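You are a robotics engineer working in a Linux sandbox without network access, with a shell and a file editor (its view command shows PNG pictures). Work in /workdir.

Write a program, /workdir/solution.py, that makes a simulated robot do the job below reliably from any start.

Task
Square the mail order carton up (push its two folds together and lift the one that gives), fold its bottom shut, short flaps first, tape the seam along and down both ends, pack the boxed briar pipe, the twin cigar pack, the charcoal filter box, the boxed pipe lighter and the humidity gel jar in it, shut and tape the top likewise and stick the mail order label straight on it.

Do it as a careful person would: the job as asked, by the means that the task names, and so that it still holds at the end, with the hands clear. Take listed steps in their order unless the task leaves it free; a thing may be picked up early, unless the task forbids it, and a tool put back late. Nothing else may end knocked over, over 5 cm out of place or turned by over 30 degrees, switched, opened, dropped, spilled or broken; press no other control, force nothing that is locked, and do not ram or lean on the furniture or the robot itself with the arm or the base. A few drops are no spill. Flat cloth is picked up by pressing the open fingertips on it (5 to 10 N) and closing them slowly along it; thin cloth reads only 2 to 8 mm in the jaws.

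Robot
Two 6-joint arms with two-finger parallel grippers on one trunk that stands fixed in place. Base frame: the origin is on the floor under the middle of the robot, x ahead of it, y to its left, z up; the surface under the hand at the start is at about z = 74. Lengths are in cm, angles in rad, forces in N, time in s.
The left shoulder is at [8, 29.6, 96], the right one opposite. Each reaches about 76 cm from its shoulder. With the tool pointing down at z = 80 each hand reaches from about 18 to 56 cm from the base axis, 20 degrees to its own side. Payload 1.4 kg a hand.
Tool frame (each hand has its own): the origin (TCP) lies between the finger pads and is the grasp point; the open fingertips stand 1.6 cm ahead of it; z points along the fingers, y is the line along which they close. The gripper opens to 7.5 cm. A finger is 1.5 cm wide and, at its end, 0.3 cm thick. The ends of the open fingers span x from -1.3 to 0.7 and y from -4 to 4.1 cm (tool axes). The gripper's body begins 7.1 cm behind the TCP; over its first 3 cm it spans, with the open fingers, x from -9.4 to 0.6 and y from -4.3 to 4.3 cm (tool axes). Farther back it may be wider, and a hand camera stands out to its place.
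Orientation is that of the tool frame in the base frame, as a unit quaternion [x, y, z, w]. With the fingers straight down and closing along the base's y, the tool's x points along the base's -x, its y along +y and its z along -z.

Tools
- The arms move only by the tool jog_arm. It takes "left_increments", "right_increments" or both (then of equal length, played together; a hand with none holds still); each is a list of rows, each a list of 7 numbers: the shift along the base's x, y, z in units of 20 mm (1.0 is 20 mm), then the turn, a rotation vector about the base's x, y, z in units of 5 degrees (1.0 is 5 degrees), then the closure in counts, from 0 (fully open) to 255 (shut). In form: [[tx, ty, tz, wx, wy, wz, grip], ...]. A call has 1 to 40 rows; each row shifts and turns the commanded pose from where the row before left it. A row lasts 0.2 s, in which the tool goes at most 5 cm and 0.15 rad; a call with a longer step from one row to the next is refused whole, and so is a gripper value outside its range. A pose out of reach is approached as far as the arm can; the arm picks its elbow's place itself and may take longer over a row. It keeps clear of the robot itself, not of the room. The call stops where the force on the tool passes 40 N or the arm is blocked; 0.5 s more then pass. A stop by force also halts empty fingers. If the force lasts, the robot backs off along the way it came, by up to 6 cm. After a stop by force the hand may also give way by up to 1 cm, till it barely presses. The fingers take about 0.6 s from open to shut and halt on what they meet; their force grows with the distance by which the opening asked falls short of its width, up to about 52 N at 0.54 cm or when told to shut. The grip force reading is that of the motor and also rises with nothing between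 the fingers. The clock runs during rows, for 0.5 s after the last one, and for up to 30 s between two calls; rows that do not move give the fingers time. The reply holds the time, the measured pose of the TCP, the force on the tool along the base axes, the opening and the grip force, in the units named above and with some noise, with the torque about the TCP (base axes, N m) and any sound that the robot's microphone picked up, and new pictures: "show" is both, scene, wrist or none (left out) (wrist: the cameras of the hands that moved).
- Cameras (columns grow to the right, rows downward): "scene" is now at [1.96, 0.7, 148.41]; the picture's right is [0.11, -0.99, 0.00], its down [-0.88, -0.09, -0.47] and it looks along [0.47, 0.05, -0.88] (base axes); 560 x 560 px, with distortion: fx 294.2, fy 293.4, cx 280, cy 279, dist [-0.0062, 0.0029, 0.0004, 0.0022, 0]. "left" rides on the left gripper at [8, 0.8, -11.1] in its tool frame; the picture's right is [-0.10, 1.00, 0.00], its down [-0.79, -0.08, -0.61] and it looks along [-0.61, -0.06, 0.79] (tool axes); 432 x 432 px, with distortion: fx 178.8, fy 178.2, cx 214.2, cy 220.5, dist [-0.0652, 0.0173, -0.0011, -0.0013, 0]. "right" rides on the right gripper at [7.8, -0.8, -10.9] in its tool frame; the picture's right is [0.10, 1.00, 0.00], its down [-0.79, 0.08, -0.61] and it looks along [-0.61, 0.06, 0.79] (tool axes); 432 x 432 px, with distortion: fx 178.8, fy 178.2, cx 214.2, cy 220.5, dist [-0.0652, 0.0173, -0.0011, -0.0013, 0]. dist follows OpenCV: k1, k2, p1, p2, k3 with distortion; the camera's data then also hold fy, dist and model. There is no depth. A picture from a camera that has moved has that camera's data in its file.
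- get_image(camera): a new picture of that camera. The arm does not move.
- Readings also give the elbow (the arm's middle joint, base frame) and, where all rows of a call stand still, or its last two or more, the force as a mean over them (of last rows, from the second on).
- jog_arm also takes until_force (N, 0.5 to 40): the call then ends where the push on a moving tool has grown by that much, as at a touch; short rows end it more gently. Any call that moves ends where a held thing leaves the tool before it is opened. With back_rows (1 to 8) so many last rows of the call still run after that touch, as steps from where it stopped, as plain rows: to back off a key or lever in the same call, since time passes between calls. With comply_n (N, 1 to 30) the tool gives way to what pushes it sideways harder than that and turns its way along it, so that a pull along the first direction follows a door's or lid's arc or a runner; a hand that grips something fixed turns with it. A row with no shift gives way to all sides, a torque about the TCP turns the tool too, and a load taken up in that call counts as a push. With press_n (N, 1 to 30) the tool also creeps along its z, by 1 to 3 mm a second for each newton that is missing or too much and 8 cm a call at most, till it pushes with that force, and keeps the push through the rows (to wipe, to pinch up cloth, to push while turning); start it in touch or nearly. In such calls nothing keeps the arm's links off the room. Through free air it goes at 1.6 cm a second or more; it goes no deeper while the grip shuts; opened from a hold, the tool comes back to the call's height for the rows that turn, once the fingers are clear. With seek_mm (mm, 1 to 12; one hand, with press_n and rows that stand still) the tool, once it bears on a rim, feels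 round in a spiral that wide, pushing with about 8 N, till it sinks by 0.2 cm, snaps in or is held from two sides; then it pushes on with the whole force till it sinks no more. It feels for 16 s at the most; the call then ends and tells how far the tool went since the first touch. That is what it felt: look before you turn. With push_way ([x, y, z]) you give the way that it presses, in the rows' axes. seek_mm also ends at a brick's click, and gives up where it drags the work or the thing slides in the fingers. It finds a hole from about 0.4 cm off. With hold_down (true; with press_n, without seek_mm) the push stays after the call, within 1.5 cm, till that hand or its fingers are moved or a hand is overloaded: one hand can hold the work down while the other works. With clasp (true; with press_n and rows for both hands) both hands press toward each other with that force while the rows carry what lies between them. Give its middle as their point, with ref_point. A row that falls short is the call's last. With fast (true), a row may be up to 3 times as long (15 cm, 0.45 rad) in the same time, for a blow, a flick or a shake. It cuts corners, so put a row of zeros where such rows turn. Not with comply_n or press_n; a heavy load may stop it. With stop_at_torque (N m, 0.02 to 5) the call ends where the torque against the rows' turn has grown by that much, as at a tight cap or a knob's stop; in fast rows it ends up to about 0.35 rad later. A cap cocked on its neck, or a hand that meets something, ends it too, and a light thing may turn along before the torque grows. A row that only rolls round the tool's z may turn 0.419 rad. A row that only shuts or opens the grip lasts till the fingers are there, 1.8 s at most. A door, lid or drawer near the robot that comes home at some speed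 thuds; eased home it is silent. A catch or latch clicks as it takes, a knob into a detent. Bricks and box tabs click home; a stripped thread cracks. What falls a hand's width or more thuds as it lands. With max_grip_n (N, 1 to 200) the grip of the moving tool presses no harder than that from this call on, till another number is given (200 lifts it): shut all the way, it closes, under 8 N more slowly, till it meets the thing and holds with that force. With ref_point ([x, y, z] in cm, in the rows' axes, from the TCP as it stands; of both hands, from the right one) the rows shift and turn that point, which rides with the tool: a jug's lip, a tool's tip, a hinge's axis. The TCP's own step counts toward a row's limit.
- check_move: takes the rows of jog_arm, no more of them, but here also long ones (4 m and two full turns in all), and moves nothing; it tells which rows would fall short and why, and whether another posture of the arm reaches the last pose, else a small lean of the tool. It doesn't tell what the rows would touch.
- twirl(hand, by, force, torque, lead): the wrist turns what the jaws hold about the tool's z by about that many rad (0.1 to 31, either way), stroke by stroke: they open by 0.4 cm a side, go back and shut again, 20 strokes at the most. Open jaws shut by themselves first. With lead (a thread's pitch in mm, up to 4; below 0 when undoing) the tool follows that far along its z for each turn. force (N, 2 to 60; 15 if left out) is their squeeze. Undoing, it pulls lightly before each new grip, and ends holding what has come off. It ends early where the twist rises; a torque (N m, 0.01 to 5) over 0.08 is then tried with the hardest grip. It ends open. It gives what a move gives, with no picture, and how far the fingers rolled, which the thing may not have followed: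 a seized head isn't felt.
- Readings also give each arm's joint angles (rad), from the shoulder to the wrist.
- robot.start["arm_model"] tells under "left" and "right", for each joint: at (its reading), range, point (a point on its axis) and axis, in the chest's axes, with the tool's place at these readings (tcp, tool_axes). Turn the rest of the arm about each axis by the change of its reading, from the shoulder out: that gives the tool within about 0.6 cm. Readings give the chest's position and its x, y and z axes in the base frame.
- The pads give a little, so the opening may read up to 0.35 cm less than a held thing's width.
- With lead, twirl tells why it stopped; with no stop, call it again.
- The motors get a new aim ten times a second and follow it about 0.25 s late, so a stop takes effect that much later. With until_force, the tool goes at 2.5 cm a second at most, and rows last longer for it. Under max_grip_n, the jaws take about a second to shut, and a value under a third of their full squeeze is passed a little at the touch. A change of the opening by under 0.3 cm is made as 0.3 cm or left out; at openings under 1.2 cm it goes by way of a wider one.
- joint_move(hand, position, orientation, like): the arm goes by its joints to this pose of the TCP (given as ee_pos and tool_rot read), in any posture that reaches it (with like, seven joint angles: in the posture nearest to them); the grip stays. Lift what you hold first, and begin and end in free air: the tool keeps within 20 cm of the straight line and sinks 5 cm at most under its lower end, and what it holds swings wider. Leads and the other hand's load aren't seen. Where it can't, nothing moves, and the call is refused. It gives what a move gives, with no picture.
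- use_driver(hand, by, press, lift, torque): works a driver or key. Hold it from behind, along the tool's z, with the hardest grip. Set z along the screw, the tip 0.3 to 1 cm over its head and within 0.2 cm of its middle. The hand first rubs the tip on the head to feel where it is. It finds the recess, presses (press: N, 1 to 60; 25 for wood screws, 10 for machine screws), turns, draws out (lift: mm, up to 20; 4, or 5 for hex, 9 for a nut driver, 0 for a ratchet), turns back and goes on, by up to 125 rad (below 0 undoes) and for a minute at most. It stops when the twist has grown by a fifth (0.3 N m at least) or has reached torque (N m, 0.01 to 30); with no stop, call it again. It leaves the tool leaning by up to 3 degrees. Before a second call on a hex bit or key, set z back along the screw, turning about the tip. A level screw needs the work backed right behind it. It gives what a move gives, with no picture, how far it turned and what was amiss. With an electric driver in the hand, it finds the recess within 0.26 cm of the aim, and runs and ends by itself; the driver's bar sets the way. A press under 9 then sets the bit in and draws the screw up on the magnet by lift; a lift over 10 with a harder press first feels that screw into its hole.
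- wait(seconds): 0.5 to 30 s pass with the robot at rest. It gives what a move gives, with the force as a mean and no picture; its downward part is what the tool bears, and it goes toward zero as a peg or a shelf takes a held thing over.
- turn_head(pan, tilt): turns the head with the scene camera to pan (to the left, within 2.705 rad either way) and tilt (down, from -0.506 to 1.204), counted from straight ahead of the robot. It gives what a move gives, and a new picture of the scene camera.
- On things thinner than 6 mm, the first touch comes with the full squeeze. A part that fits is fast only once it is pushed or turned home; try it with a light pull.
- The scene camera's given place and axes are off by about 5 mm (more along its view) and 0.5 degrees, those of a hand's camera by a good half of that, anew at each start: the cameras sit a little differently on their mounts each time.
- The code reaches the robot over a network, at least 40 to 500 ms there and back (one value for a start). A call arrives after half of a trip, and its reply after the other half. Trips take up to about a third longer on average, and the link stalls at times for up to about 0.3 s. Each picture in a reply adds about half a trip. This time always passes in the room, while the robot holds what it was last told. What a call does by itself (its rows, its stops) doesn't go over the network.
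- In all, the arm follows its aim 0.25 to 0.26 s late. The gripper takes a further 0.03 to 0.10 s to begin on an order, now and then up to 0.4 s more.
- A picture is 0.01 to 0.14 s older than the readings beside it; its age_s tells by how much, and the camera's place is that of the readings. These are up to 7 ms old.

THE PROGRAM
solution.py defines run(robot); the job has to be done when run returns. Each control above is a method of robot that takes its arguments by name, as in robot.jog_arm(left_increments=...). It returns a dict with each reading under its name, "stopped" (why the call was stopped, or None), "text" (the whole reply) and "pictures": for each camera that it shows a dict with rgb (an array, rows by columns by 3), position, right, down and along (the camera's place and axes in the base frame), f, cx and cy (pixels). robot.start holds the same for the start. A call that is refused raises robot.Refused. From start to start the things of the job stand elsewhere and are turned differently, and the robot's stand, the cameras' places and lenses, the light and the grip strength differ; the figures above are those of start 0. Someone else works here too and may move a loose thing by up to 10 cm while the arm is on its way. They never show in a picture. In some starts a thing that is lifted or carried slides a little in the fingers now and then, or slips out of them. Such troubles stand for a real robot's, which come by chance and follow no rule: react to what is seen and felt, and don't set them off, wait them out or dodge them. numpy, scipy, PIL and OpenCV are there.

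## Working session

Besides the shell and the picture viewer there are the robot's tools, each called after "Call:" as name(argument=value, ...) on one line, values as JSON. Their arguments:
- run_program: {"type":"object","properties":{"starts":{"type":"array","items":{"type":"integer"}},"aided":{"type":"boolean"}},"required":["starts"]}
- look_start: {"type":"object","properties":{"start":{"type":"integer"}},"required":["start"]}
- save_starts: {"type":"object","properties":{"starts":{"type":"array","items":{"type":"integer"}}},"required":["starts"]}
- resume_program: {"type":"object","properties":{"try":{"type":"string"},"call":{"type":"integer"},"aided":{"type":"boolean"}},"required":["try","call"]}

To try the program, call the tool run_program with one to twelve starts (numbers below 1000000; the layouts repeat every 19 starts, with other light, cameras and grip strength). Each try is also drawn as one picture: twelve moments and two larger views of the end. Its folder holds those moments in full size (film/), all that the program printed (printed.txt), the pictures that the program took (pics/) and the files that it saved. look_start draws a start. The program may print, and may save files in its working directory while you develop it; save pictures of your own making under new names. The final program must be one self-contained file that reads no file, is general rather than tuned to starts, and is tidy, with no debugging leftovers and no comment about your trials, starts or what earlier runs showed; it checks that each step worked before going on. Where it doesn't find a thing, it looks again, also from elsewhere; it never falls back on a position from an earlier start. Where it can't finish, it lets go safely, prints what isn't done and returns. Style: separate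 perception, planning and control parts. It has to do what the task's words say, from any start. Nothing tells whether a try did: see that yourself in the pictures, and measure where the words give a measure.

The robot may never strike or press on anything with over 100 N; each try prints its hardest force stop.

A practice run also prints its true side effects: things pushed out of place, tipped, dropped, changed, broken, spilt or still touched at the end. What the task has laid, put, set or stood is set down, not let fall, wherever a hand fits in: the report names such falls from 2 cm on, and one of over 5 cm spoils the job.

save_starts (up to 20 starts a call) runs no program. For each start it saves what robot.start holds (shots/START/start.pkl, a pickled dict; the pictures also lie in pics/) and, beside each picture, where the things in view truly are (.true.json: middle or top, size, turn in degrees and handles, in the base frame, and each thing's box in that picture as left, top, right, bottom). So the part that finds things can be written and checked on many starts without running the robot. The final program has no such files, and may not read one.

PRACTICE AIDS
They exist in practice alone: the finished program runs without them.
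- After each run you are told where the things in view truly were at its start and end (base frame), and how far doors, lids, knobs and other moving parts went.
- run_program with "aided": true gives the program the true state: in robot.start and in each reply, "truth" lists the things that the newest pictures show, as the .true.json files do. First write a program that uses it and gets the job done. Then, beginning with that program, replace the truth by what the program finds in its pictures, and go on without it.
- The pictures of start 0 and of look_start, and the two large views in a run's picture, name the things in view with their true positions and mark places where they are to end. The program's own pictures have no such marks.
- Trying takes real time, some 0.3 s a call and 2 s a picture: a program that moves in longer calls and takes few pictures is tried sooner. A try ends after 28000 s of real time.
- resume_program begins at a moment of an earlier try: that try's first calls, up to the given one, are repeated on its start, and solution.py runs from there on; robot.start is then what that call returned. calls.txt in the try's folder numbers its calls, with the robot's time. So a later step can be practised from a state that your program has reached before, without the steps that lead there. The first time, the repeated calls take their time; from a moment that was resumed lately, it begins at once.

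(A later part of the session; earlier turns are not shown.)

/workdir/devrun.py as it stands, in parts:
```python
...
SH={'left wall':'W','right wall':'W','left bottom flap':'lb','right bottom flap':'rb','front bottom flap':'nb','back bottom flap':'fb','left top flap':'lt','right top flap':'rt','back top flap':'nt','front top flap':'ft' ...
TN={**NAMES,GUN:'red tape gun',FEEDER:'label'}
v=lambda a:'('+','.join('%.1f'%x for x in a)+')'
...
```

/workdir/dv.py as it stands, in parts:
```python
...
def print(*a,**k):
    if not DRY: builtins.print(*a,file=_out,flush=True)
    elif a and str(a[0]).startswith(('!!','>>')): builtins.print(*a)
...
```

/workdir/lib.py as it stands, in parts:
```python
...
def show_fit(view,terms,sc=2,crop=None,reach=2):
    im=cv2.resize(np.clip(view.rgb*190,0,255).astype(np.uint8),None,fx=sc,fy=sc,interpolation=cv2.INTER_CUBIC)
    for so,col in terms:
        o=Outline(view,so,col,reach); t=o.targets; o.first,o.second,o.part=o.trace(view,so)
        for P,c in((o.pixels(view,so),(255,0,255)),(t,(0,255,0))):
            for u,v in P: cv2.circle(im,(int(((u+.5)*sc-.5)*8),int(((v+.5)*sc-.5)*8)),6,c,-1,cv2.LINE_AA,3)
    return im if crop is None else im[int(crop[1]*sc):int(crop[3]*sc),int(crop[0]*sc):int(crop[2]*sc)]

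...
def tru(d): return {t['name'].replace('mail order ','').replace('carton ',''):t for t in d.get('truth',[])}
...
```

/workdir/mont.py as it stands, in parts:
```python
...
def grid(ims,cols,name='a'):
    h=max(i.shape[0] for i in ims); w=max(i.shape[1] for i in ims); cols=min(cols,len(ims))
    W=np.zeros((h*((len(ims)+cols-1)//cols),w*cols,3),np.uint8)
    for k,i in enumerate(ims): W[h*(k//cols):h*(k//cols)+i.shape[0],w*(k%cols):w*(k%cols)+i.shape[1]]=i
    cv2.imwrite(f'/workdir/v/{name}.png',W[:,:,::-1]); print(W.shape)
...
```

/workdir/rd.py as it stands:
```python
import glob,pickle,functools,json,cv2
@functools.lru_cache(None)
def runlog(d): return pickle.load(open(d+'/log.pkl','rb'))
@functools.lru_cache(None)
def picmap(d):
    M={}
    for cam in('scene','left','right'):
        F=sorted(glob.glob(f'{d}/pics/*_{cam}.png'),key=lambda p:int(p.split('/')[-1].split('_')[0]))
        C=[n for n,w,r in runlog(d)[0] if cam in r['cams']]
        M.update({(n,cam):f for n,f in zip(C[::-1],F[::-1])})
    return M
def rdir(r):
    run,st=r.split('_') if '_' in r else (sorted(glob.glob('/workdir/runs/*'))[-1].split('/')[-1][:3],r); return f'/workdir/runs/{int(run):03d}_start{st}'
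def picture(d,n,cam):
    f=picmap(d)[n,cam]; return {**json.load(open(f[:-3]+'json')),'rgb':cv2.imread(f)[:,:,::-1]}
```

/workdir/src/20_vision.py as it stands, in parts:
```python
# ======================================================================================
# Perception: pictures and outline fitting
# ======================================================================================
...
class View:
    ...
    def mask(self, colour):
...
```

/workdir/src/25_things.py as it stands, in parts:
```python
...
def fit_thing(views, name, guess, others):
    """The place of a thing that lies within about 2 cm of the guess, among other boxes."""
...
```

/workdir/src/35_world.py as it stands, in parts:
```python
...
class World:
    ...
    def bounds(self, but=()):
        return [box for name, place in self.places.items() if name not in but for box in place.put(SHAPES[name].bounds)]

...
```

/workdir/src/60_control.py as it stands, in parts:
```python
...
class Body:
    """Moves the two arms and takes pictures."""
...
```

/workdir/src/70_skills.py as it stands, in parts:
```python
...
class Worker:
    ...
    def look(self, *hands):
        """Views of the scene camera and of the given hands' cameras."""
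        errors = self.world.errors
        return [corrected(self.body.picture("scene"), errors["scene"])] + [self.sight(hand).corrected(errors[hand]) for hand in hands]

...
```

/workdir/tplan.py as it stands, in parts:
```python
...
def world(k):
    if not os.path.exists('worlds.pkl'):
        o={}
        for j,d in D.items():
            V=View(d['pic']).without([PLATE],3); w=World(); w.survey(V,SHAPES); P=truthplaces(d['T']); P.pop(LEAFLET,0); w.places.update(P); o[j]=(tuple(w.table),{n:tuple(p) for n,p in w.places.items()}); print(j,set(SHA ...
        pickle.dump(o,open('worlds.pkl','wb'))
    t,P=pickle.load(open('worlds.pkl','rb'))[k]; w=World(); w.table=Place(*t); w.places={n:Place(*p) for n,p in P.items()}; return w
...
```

View /workdir/v/a.png

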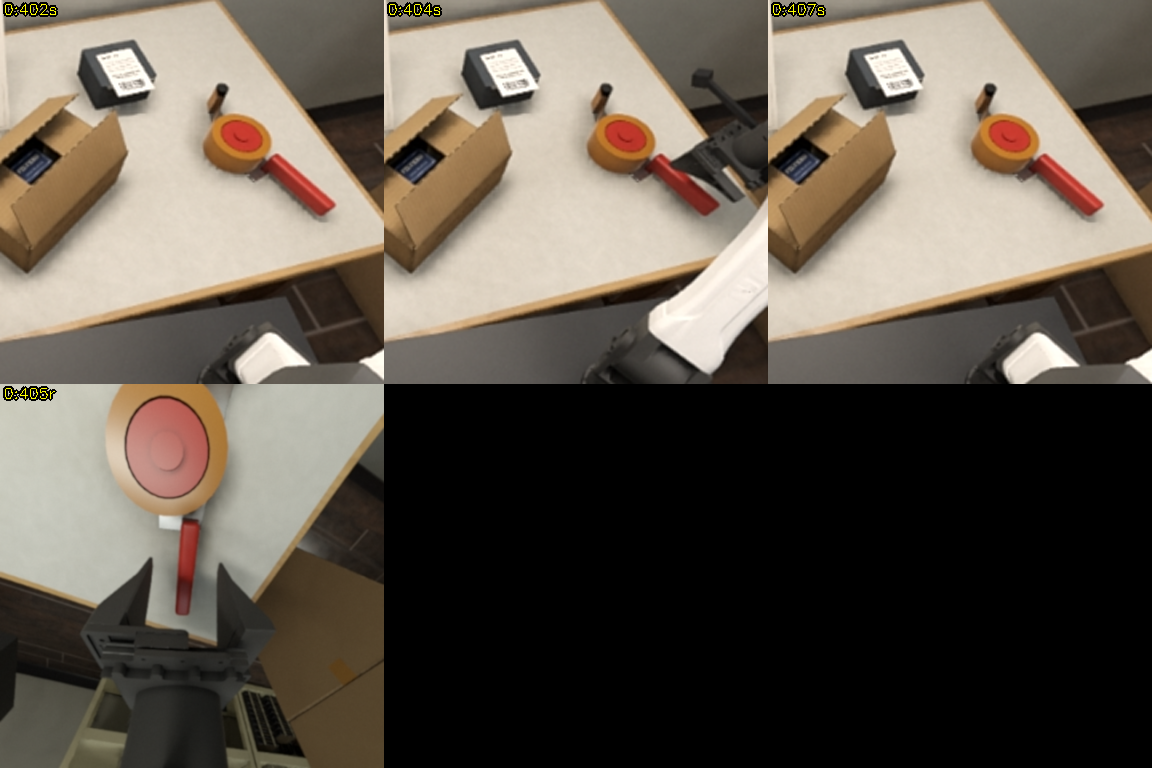

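```bash
cd /workdir; cat src/25_things.py
```

```text
# ======================================================================================
# Perception: the things of the job
# ======================================================================================

LENGTH, WIDTH, WALL, FLAP, BOARD = 25.0, 17.0, 10.1, 8.6, 0.35
TABLE_SIZE, TABLE_RIM = np.array([70.0, 130.0]), 1.4
LABEL_LENGTH, LABEL_WIDTH, FEEDER_HEIGHT = 11.4, 7.6, 7.5
PLATE = corners((-20, 15), (-42, 42), (87.5, 89))
TRUNK = [corners((-20, 16.5), (-43, 43), (70, 90)), corners((-7, -0.3), (-3.5, 3.5), (90, 150)),
         corners((1, 11), (25, 35), (90, 98)), corners((1, 11), (-35, -25), (90, 98))]
TABLE_TOP = corners(*[(-half, half) for half in TABLE_SIZE / 2 - TABLE_RIM], (0,))
LABEL = corners((-LABEL_LENGTH / 2, LABEL_LENGTH / 2), (-LABEL_WIDTH / 2, LABEL_WIDTH / 2), (0,))
PIPE, CIGARS, FILTERS, LIGHTER, JAR = GOODS = "pipe box", "cigar pack", "filter box", "lighter box", "gel jar"
FLAT, GUN, FEEDER, LEAFLET = "flat carton", "tape gun", "label feeder", "leaflet"


def tube_solids(shear=90.0, upper=(0, 0, 0, 0), lower=(0, 0, 0, 0)):
    """The carton's boards about its middle, the tube along z and the long walls along y.

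    The flaps' bends are listed for the near, right, far and left wall.
    """
    skew = WIDTH / 2 * np.array([sind(shear), -cosd(shear), 0])
    folds = [LENGTH / 2 * a * Y + b * skew for a, b in ((1, -1), (-1, -1), (-1, 1), (1, 1))]
    solids = []
    for k in range(4):
        start, end = folds[k], folds[(k + 1) % 4]
        along, length = unit(end - start), norm(end - start)
        out = np.array([along[1], -along[0], 0])
        solids.append(start + corners((0, length), (0, BOARD), (-WALL / 2, WALL / 2)) @ [along, out, Z])
        for up, bend in ((Z, upper[k]), (-Z, lower[k])):
            hinge = start + BOARD / 2 * out + (WALL / 2 - 0.4 * (k % 2)) * up
            axes = [along, cosd(bend) * out + sind(bend) * up, cosd(bend) * up - sind(bend) * out]
            solids.append(hinge + corners((0.3, length - 0.3), (-BOARD / 2, BOARD / 2), (0, FLAP)) @ axes)
    return solids


def lying_solids(shear, upper=(0, 0, 0, 0), lower=(0, 0, 0, 0)):
    """The carton lying on its near wall, about that wall's middle, its upper flaps toward -x."""
    lift = np.array([0, -WIDTH / 2 * cosd(shear), BOARD + WIDTH / 2 * sind(shear)])
    return [solid @ rot_y(-90).T + lift for solid in tube_solids(shear, upper, lower)]


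def probes(xs, ys, zs, gap=1.0):
    """Points on a box's top, and pairs of points round it of which one shows what is beside it."""
    def spread(span, inset):
        return np.linspace(span[0] + inset, span[1] - inset, 5)

    ring = [(x, y) for x in spread(xs, gap) for y in (ys[0] - gap, ys[1] + gap)]
    ring += [(x, y) for y in spread(ys, gap) for x in (xs[0] - gap, xs[1] + gap)]
    return (corners(spread(xs, gap / 2), spread(ys, gap / 2), zs[1:]),
            np.array([[(x, y, z) for z in zs] for x, y in ring]))


@dataclass
class Shape:
    """How a thing looks: solids of one colour, its bounds and the probes that find it."""
    colour: str
    solids: list
    bounds: list
    inside: np.ndarray
    outside: np.ndarray
    period: float = 360.0
    step: float = 1.0

    @property
    def size(self):
        return np.ptp(np.vstack(self.bounds), axis=0)

    @classmethod
    def box(cls, colour, length, width, height, **changes):
        spans = (-length / 2, length / 2), (-width / 2, width / 2), (0, height)
        return replace(cls(colour, [corners(*spans)], [corners(*spans)], *probes(*spans), 180.0), **changes)

    @classmethod
    def flat_carton(cls):
        spans = (-13.6, 13.6), (-LENGTH / 2 - WIDTH, LENGTH / 2), (0, 1.2)
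        sheets = list(np.reshape(lying_solids(2.2), (4, -1, 3)))
        return cls("card", sheets, [corners(*spans)], *probes(*spans, gap=2.0), 180.0, 2.0)

    @classmethod
    def gun(cls):
        handle = (-15.3, -3.6), (-2.65, -0.65), (1.4, 4.4)
        bounds = [corners(*handle), corners((-1.8, 9), (-4.5, 6.3), (0, 5.8)), corners((9, 15.4), (-6.3, -2), (0, 5.8))]
        inside, outside = probes(*handle, gap=1.4)
        return cls("gun", [cylinder(3.6, 0.9, 5.4, (0.5, 5.3)), corners(*handle)], bounds,
                   np.vstack([inside, cylinder(3.6, 0.9, 4.6, (5.3,))]),
                   np.vstack([outside, cylinder(3.6, 0.9, 6.6, (0, 5.3)).reshape(-1, 2, 3)]))

    @classmethod
    def feeder(cls):
        """About the middle of the label, which hangs over the feeder's front."""
        body = (-2.3, 8.5), (-5.8, 5.8), (0, FEEDER_HEIGHT)
        margins = np.vstack([corners((0, 2, 4, 6), (-4.8, 4.8), body[2][1:]), corners((7,), (-4, 0, 4), body[2][1:])])
        paper = corners((-1, 1, 3, 4.8), (-3, 0, 3), body[2][1:] * 2).reshape(-1, 2, 3)
        return cls("dark", [corners(*body)], [corners((-5.7, 8.5), (-6, 6), body[2])], margins,
                   np.vstack([paper, probes(*body, gap=1.5)[1]]), 180.0)

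    @classmethod
    def leaflet(cls):
        """It leans back and shows three rows of brown drawings."""
        drawings = [(23, y) for y in (15.5, 5.2, -5.2, -15.5)] + [(14, y) for y in (15.3, 5, -5)] + [(6.5, 10), (6.5, -10)]
        blanks = [(up, y) for up in (23, 14) for y in (10.3, 0, -10.3)] + [(14, -15.5), (6, 0), (6, 18), (6, -18)]
        blanks += [(19, y) for y in (15.5, 5.2, -5.2, -15.5)] + [(10, 12), (10, -12), (0.5, 10), (0.5, -10)]

        def on_face(spots):
            return np.array([[(up * sind(25) - 9.6, y + aside, up * cosd(25)) for aside in (-1, 1)] for up, y in spots])

        sheet = corners((0, 6), (-21, 21), (0, 29.5)) @ rot_y(25).T - 9.6 * X
        return cls("cream", [sheet[:4]], [sheet], on_face(drawings).reshape(-1, 3), on_face(blanks), 45.0)


SHAPES = {
    FLAT: Shape.flat_carton(),
    GUN: Shape.gun(),
    FEEDER: Shape.feeder(),
    PIPE: Shape.box("green", 14.0, 4.8, 3.8),
    JAR: Shape.box("yellow", 4.9, 4.9, 3.9, solids=[cylinder(0, 0, 2.45, (2.9, 3.9))], period=10.0),
    FILTERS: Shape.box("blue", 7.0, 4.5, 3.5),
    LIGHTER: Shape.box("red", 6.5, 4.2, 2.8),
    LEAFLET: Shape.leaflet(),
    CIGARS: Shape.box("cream", 14.0, 4.4, 2.6),
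}


def outline_terms(view, name, place):
    terms = [(view, place.put(SHAPES[name].solids), SHAPES[name].colour)]
    return terms + [(view, place.put([LABEL + FEEDER_HEIGHT * Z]), "white")] * (name == FEEDER)


def find_table(view):
    """The table by its white top and its thin wooden rim."""
    def boxed(image, grow):
        return cv2.boxFilter(image, -1, tuple(int(size) + grow for size in TABLE_SIZE[::-1]), normalize=False,
                             borderType=cv2.BORDER_CONSTANT)

    xs, ys = np.meshgrid(np.arange(-20, 125.0), np.arange(-125, 125.0), indexing="ij")
    guesses = []
    for yaw in np.arange(-60, 60, 1.5):
        points = np.stack([xs, ys, 0 * xs + TABLE_Z], -1) @ rot_z(yaw).T
        pixels = view.project(points)
        wood, white = (view.sample(view.mask(colour) * (1 - view.hidden), pixels) for colour in ("cream", "white"))
        rim = cv2.morphologyEx(wood, cv2.MORPH_TOPHAT, np.ones((5, 5))) * cv2.dilate(white, np.ones((5, 5)))
        scores = boxed(rim, 3) - boxed(rim, -5) + 0.03 * boxed(white, -3)
        guesses.append((scores.max(), *points.reshape(-1, 3)[scores.argmax(), :2], yaw))
    fit = fit_outlines(lambda values: [(view, Place(*values).put([TABLE_TOP]), "white")], max(guesses)[1:], (3, 3, 3))
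    return Place(*fit.values) if fit.support > 0.35 else None


def find_thing(view, name, table, known=(), near=None):
    """The rough place of a thing. Searches the table, or the surroundings of `near`, but not what the known solids cover."""
    shape = SHAPES[name]
    free = 1 - view.without(known).hidden
    evidence = (2 * view.mask(shape.colour) - 1) * free - 0.3 * (1 - free)
    spots, = table.put([corners(*(np.arange(-half, half, shape.step) for half in TABLE_SIZE / 2 - 2), (0,))])
    if near is not None:
        spots = spots[norm(spots - near.at()) < 16]

    def seen(points, yaw):
        places = spots[:, None] + points.reshape(-1, 3) @ rot_z(yaw).T
        return view.sample(evidence, view.project(places), -0.3).reshape(len(spots), *points.shape[:-1])

    spots = spots[np.argsort(-seen(shape.inside, table.yaw).mean(1))[:400]]
    yaws = table.yaw + np.arange(-shape.period / 2, shape.period / 2, 7.5)
    scores = np.array([seen(shape.inside, yaw).mean(1) - seen(shape.outside, yaw).min(2).mean(1) for yaw in yaws]) / 2
    turned, spot = np.unravel_index(scores.argmax(), scores.shape)
    return Place(*spots[spot, :2], yaws[turned]) if scores.max() > 0.35 else None


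def fit_thing(views, name, guess, others):
    """The place of a thing that lies within about 2 cm of the guess, among other boxes."""
    shape = SHAPES[name]
    views = [view.without_clutter(others, guess.put(shape.bounds), shape.colour) for view in views]
    fit = fit_outlines(lambda values: [term for view in views for term in outline_terms(view, name, Place(*values, guess.z))],
                       [*guess], (2, 2, 15), (6, 4, 3, 2, 2))
    return Place(*fit.values, guess.z) if fit.support > 0.45 and fit.spread[:2].max() < 0.6 else None
```

```bash
cd /workdir; export OMP_NUM_THREADS=1; cat src/20_vision.py; cat > rp.py <<'E'
"""replay of perception states"""
import lib,sys
from lib import *
from rd import *
def states(r): return runlog(rdir(r))[1]
def replay(r,call):
    d=rdir(r); n,kind,nv,a,st=[s for s in runlog(d)[1] if s[0]==call][0]; D=pickle.loads(st); H=D.pop('hands')
    job=Job.__new__(Job); job.__dict__.update(D); b=job.body=Body.__new__(Body); b.hands,b.left,b.right=H,H[LEFT],H[RIGHT]
    L={k:x for k,w,x in runlog(d)[0]}; cams=[(k,L[k]['cams'][0]) for k in range(n-nv+1,n+1)]
    class R:
        def get_image(s,camera): return {'pictures':{camera:picture(d,[k for k,c in cams if c==camera][0],camera)}}
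    b.robot=R(); return job,job.look(*[c for k,c in cams[1:]]),a,tru(L[cams[0][0]])
E
cat > t9.py <<'E'
from rp import *
job,V,a,T=replay('066_0',405); g=job.world.places[GUN]
fo=lib.fit_outlines
def f2(*a,**k):
    r=fo(*a,**k); print(r.support,r.spread,r.values); return r
lib.fit_outlines=f2
for v in(V,V[:1],V[1:]): fit_thing(v,GUN,g,job.world.bounds((GUN,))+job.world.boards)
print(T['red tape gun'])
grid([show_fit(V[1],[(g.put(SHAPES[GUN].solids),'gun')],1,reach=6),np.uint8(V[1].mask('gun')[...,None].repeat(3,2)*255)],2)
E
python3 t9.py
```

```text
# ======================================================================================
# Perception: pictures and outline fitting
# ======================================================================================

# Ranges of hue, saturation and brightness, with the table's white as 1.
COLOURS = {
    "card": ((18, 48), (0.27, 1), (0.06, 9)),
    "tape": ((22, 44), (0.62, 1), (0.15, 9)),
    "red": ((-20, 14), (0.42, 1), (0.15, 9)),
    "gun": ((-20, 44), (0.5, 1), (0.15, 9)),
    "yellow": ((45, 66), (0.5, 1), (0.45, 9)),
    "green": ((68, 160), (0.25, 1), (0.06, 9)),
    "blue": ((205, 240), (0.15, 1), (0.12, 9)),
    "cream": ((-20, 62), (0.06, 0.6), (0.3, 9)),
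    "dark": ((-60, 300), (0, 0.55), (0, 0.58)),
    "white": ((-60, 300), (0, 0.2), (0.58, 9)),
}


class View:
    """A picture, balanced to the white of the room, with the camera that took it."""

    def __init__(self, picture):
        self.position = np.array(picture["position"], float)
        self.axes = frame(np.array(picture["along"], float), np.array(picture["right"], float))
        self.focal = np.array([picture["f"], picture.get("fy", picture["f"])], float)
        self.centre = np.array([picture["cx"], picture["cy"]], float)
        self.distortion = np.array(picture.get("dist", np.zeros(5)), float)
        rgb = np.asarray(picture["rgb"], np.float32)
        self.rgb = (rgb / self.white_of(rgb)).astype(np.float32)
        self.light = self.rgb ** 2.2
        self.hsv = cv2.cvtColor(cv2.GaussianBlur(self.rgb, (0, 0), 0.6), cv2.COLOR_RGB2HSV)
        self.hidden = np.zeros(rgb.shape[:2], np.float32)
        self.masks = {}

    @staticmethod
    def white_of(rgb):
        pixels = rgb[::3, ::3].reshape(-1, 3) + 1
        level = pixels.mean(1)
        tint = np.log(pixels / level[:, None])
        bright = (level > np.percentile(level, 60)) & (pixels.max(1) < 255)
        cast = ZERO
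        for radius in (0.25, 0.1, 0.05):
            near = bright & (norm(tint - cast) < radius)
            cast = np.median(tint[near], 0) if near.any() else cast
        return np.exp(cast + (0.012, 0, -0.012)) * np.percentile(level, 92)

    def seen_from(self, position, axes):
        other = copy.copy(self)
        other.position, other.axes = position, axes
        return other

    def mask(self, colour):
        if colour not in self.masks:
            hue = (self.hsv[..., 0] + 60) % 360 - 60
            inside = np.ones(hue.shape, bool)
            for values, (low, high) in zip((hue, self.hsv[..., 1], self.hsv[..., 2]), COLOURS[colour]):
                inside &= (values >= low) & (values <= high)
            self.masks[colour] = inside.astype(np.float32)
        return self.masks[colour]

    def project(self, points):
        """Pixels of points; those far out of the field of view land outside the picture."""
        local = (points - self.position) @ self.axes
        depth = np.maximum(local[..., 2], 0.5 * norm(local[..., :2]) + 1e-6)
        x, y = local[..., 0] / depth, local[..., 1] / depth
        k1, k2, p1, p2, k3 = self.distortion
        r = x * x + y * y
        gain = 1 + r * (k1 + r * (k2 + r * k3))
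        bent = np.stack([x * gain + 2 * p1 * x * y + p2 * (r + 2 * x * x),
                         y * gain + 2 * p2 * x * y + p1 * (r + 2 * y * y)], -1)
        return bent * self.focal + self.centre

    def on_level(self, pixels, z):
        """Where the rays through pixels meet the height z."""
        flat = (np.asarray(pixels, float).reshape(-1, 1, 2) - self.centre) / self.focal
        flat = cv2.undistortPoints(flat, np.eye(3), self.distortion).reshape(-1, 2)
        rays = np.c_[flat, np.ones(len(flat))] @ self.axes.T
        return self.position + rays * (z - self.position[2]) / np.minimum(rays[:, 2:], -1e-3)

    @staticmethod
    def sample(image, pixels, outside=0.0):
        grid = np.asarray(pixels, np.float32)
        values = cv2.remap(image, grid.reshape(len(grid), -1, 2), None, cv2.INTER_LINEAR,
                           borderMode=cv2.BORDER_CONSTANT, borderValue=outside)
        return values.reshape(grid.shape[:-1] + image.shape[2:])

    def silhouette(self, solids, border=0):
        image = np.zeros_like(self.hidden)
        for solid in solids:
            cv2.fillConvexPoly(image, cv2.convexHull(np.int32(8 * self.project(solid))), 1, shift=3)
        return cv2.dilate(image, np.ones((2 * border + 1,) * 2))

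    def without(self, solids, border=0):
        """The view with all that lies behind the solids marked as hidden."""
        other = copy.copy(self)
        other.hidden = np.maximum(self.hidden, self.silhouette(solids, border))
        return other

    def without_clutter(self, boxes, thing, colour):
        """Hides the boxes that stand before a thing, and of those behind it what has its colour."""
        rays = np.linspace(self.position, np.vstack(thing), 70)[:-2]
        other = self.without([box for box in boxes if gaps(rays, [box]).min() < 1])
        alike = self.silhouette(boxes) * self.mask(colour) * (1 - self.silhouette(thing, 2))
        other.hidden = np.maximum(other.hidden, cv2.dilate(alike, np.ones((5, 5))))
        return other

    def without_balls(self, centres, radii):
        rays = centres - self.position
        front = (rays @ self.axes[:, 2] > 1) & (norm(rays) > 1.3 * radii)
        ring = cylinder(0, 0, 1, (0,))[::2]
        return self.without([self.position + ray + radius * ring @ frame(ray, self.axes[:, 0]).T
                             for ray, radius in zip(rays[front], radii[front])], 2)

    def visible(self, pixels):
        return self.sample(self.hidden, pixels, outside=1.0) < 0.01

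    def share(self, colour, points):
        """The share of the visible points that show a colour; NaN if few are visible."""
        pixels = self.project(points)
        seen = self.visible(pixels)
        return float(self.sample(self.mask(colour), pixels)[seen].mean()) if seen.mean() > 0.3 else np.nan


class Outline:
    """Points on the silhouette of convex solids, matched to the edges of a colour in a view."""

    def __init__(self, view, solids, colour, reach):
        self.first, self.second, self.part = self.trace(view, solids)
        self.count = 0
        self.normals = self.targets = np.zeros((0, 2))
        if len(self.part):
            self.match(view, solids, colour, reach)

    @staticmethod
    def trace(view, solids):
        def flatten(points):
            rays = points - view.position
            return rays[:, :2] / np.maximum(-rays[:, 2:], 0.5)

        vertices = np.vstack(solids)
        flat = flatten(vertices)
        first, second, part, hulls, offset = [], [], [], [], 0
        for solid in solids:
            hull = offset + cv2.convexHull(flat[offset:offset + len(solid)].astype(np.float32),
                                           returnPoints=False)[:, 0]
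            offset += len(solid)
            hulls.append(flat[hull])
            for i, j in zip(hull, np.roll(hull, -1)):
                length = norm(vertices[i] - vertices[j])
                count = int(np.clip(length / 0.8 + 0.5, 0, 60))
                first += [i] * count
                second += [j] * count
                part += list((np.arange(count) + 0.5) / max(count, 1))
        first, second, part = np.array(first, int), np.array(second, int), np.array(part)[:, None]
        along = flat[second] - flat[first] + 1e-9
        beside = flatten(vertices[first] * (1 - part) + vertices[second] * part)
        free = np.ones(len(part), bool)
        for step in (0.004, 0.02):
            probes = beside + step * unit(along[:, ::-1] * (1, -1))
            for hull in hulls[:len(hulls) * (len(hulls) > 1)]:
                edges, rays = np.roll(hull, -1, 0) - hull, probes[:, None] - hull
                free &= ~(edges[:, 0] * rays[..., 1] > edges[:, 1] * rays[..., 0]).all(1)
        return first[free], second[free], part[free]

    def pixels(self, view, solids, shift=0.0):
        vertices, part = np.vstack(solids), self.part + shift
        return view.project(vertices[self.first] * (1 - part) + vertices[self.second] * part)

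    def match(self, view, solids, colour, reach):
        pixels = self.pixels(view, solids)
        along = unit(self.pixels(view, solids, 1e-3) - pixels + 1e-12)
        normals = along[:, ::-1] * (-1, 1)
        steps = np.arange(-reach - 3, reach + 3.1, 0.5)
        lines = pixels[:, None] + steps[:, None] * normals[:, None]
        shades = sum(view.sample(view.light, lines + k * along[:, None]) for k in (-1, 0, 1)) / 3
        inside, seen = view.sample(view.mask(colour), lines), view.visible(lines)

        def at(values, k):
            return values[:, 6 + k:len(steps) - 6 + k]

        def slope(k):
            return norm(at(shades, k + 1) + at(shades, k + 2) - at(shades, k - 1) - at(shades, k - 2))

        before, peak, after = slope(-1), slope(0), slope(1)
        border = np.maximum(at(inside, -3), at(inside, -5)) * (1 - at(inside, 5))
        score = np.sqrt(peak) * (border > 0.5) * (peak >= before) * (peak >= after)
        score *= at(seen, -5) * at(seen, 5) * np.exp(-0.5 * (steps[6:-6] / reach) ** 2)
        best = np.arange(len(pixels)), score.argmax(1)
        fine = 0.25 * (after - before)[best] / ((2 * peak - after - before)[best] + 1e-6)
        found = score[best] > 0.3
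        self.count = int(view.visible(pixels).sum())
        self.targets = (pixels + (steps[6:-6][best[1]] + fine)[:, None] * normals)[found]
        self.normals = normals[found]
        self.first, self.second, self.part = self.first[found], self.second[found], self.part[found]

    def misses(self, view, solids):
        return ((self.pixels(view, solids) - self.targets) * self.normals).sum(1)


@dataclass
class Fit:
    values: np.ndarray
    support: float
    spread: np.ndarray


def fit_outlines(model, guess, doubt, reaches=(12, 8, 5, 3, 2, 2), prior=None):
    """Fits the values of model(values) -> [(view, solids, colour)] to the views' edges.

    The fit's support is the share of the visible outline that lies on an edge.
    """
    values, doubt = np.array(guess, float), np.array(doubt, float)
    prior = values.copy() if prior is None else prior
    for reach in reaches:
        outlines = [Outline(*term, reach) for term in model(values)]

        def misses(trial):
            return np.concatenate([line.misses(*term[:2]) for line, term in zip(outlines, model(trial))])

        miss = misses(values)
        slopes = np.stack([(misses(values + step) - miss) / 1e-3 for step in 1e-3 * np.diag(doubt)], 1)
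        change, scale = np.zeros(len(values)), max(0.25 * reach, 0.5)
        for widen in (3, 2, 1.5, 1, 1):
            weights = 1 / (1 + ((miss + slopes @ change) / (scale * widen)) ** 2) ** 2 / (2 * scale) ** 2
            normal = slopes.T @ (slopes * weights[:, None]) + np.eye(len(values))
            change = -np.linalg.solve(normal, slopes.T @ (weights * miss) + (values - prior) / doubt)
        values += change * doubt
    hits = (np.abs(misses(values)) < 1.2).sum()
    return Fit(values, hits / max(sum(line.count for line in outlines), 12),
               np.sqrt(np.diag(np.linalg.inv(normal))) * doubt)


0.4437869822485207 [0.07 0.06 0.38] [ 44.6  -56.36  26.24]
0.7634408602150538 [0.07 0.06 0.56] [ 44.5  -56.2   23.58]
0.5375 [0.04 0.03 0.18] [ 44.67 -56.83  23.43]
{'name': 'red tape gun', 'centre': [44.9, -56.3, 76.9], 'size': [30.7, 12.5, 5.8], 'yaw': 23.0, 'tilt': 0, 'foot_top_z': [74.0, 79.8], 'handles': [[37.0, -61.6, 76.9]]}
(432, 864, 3)
```

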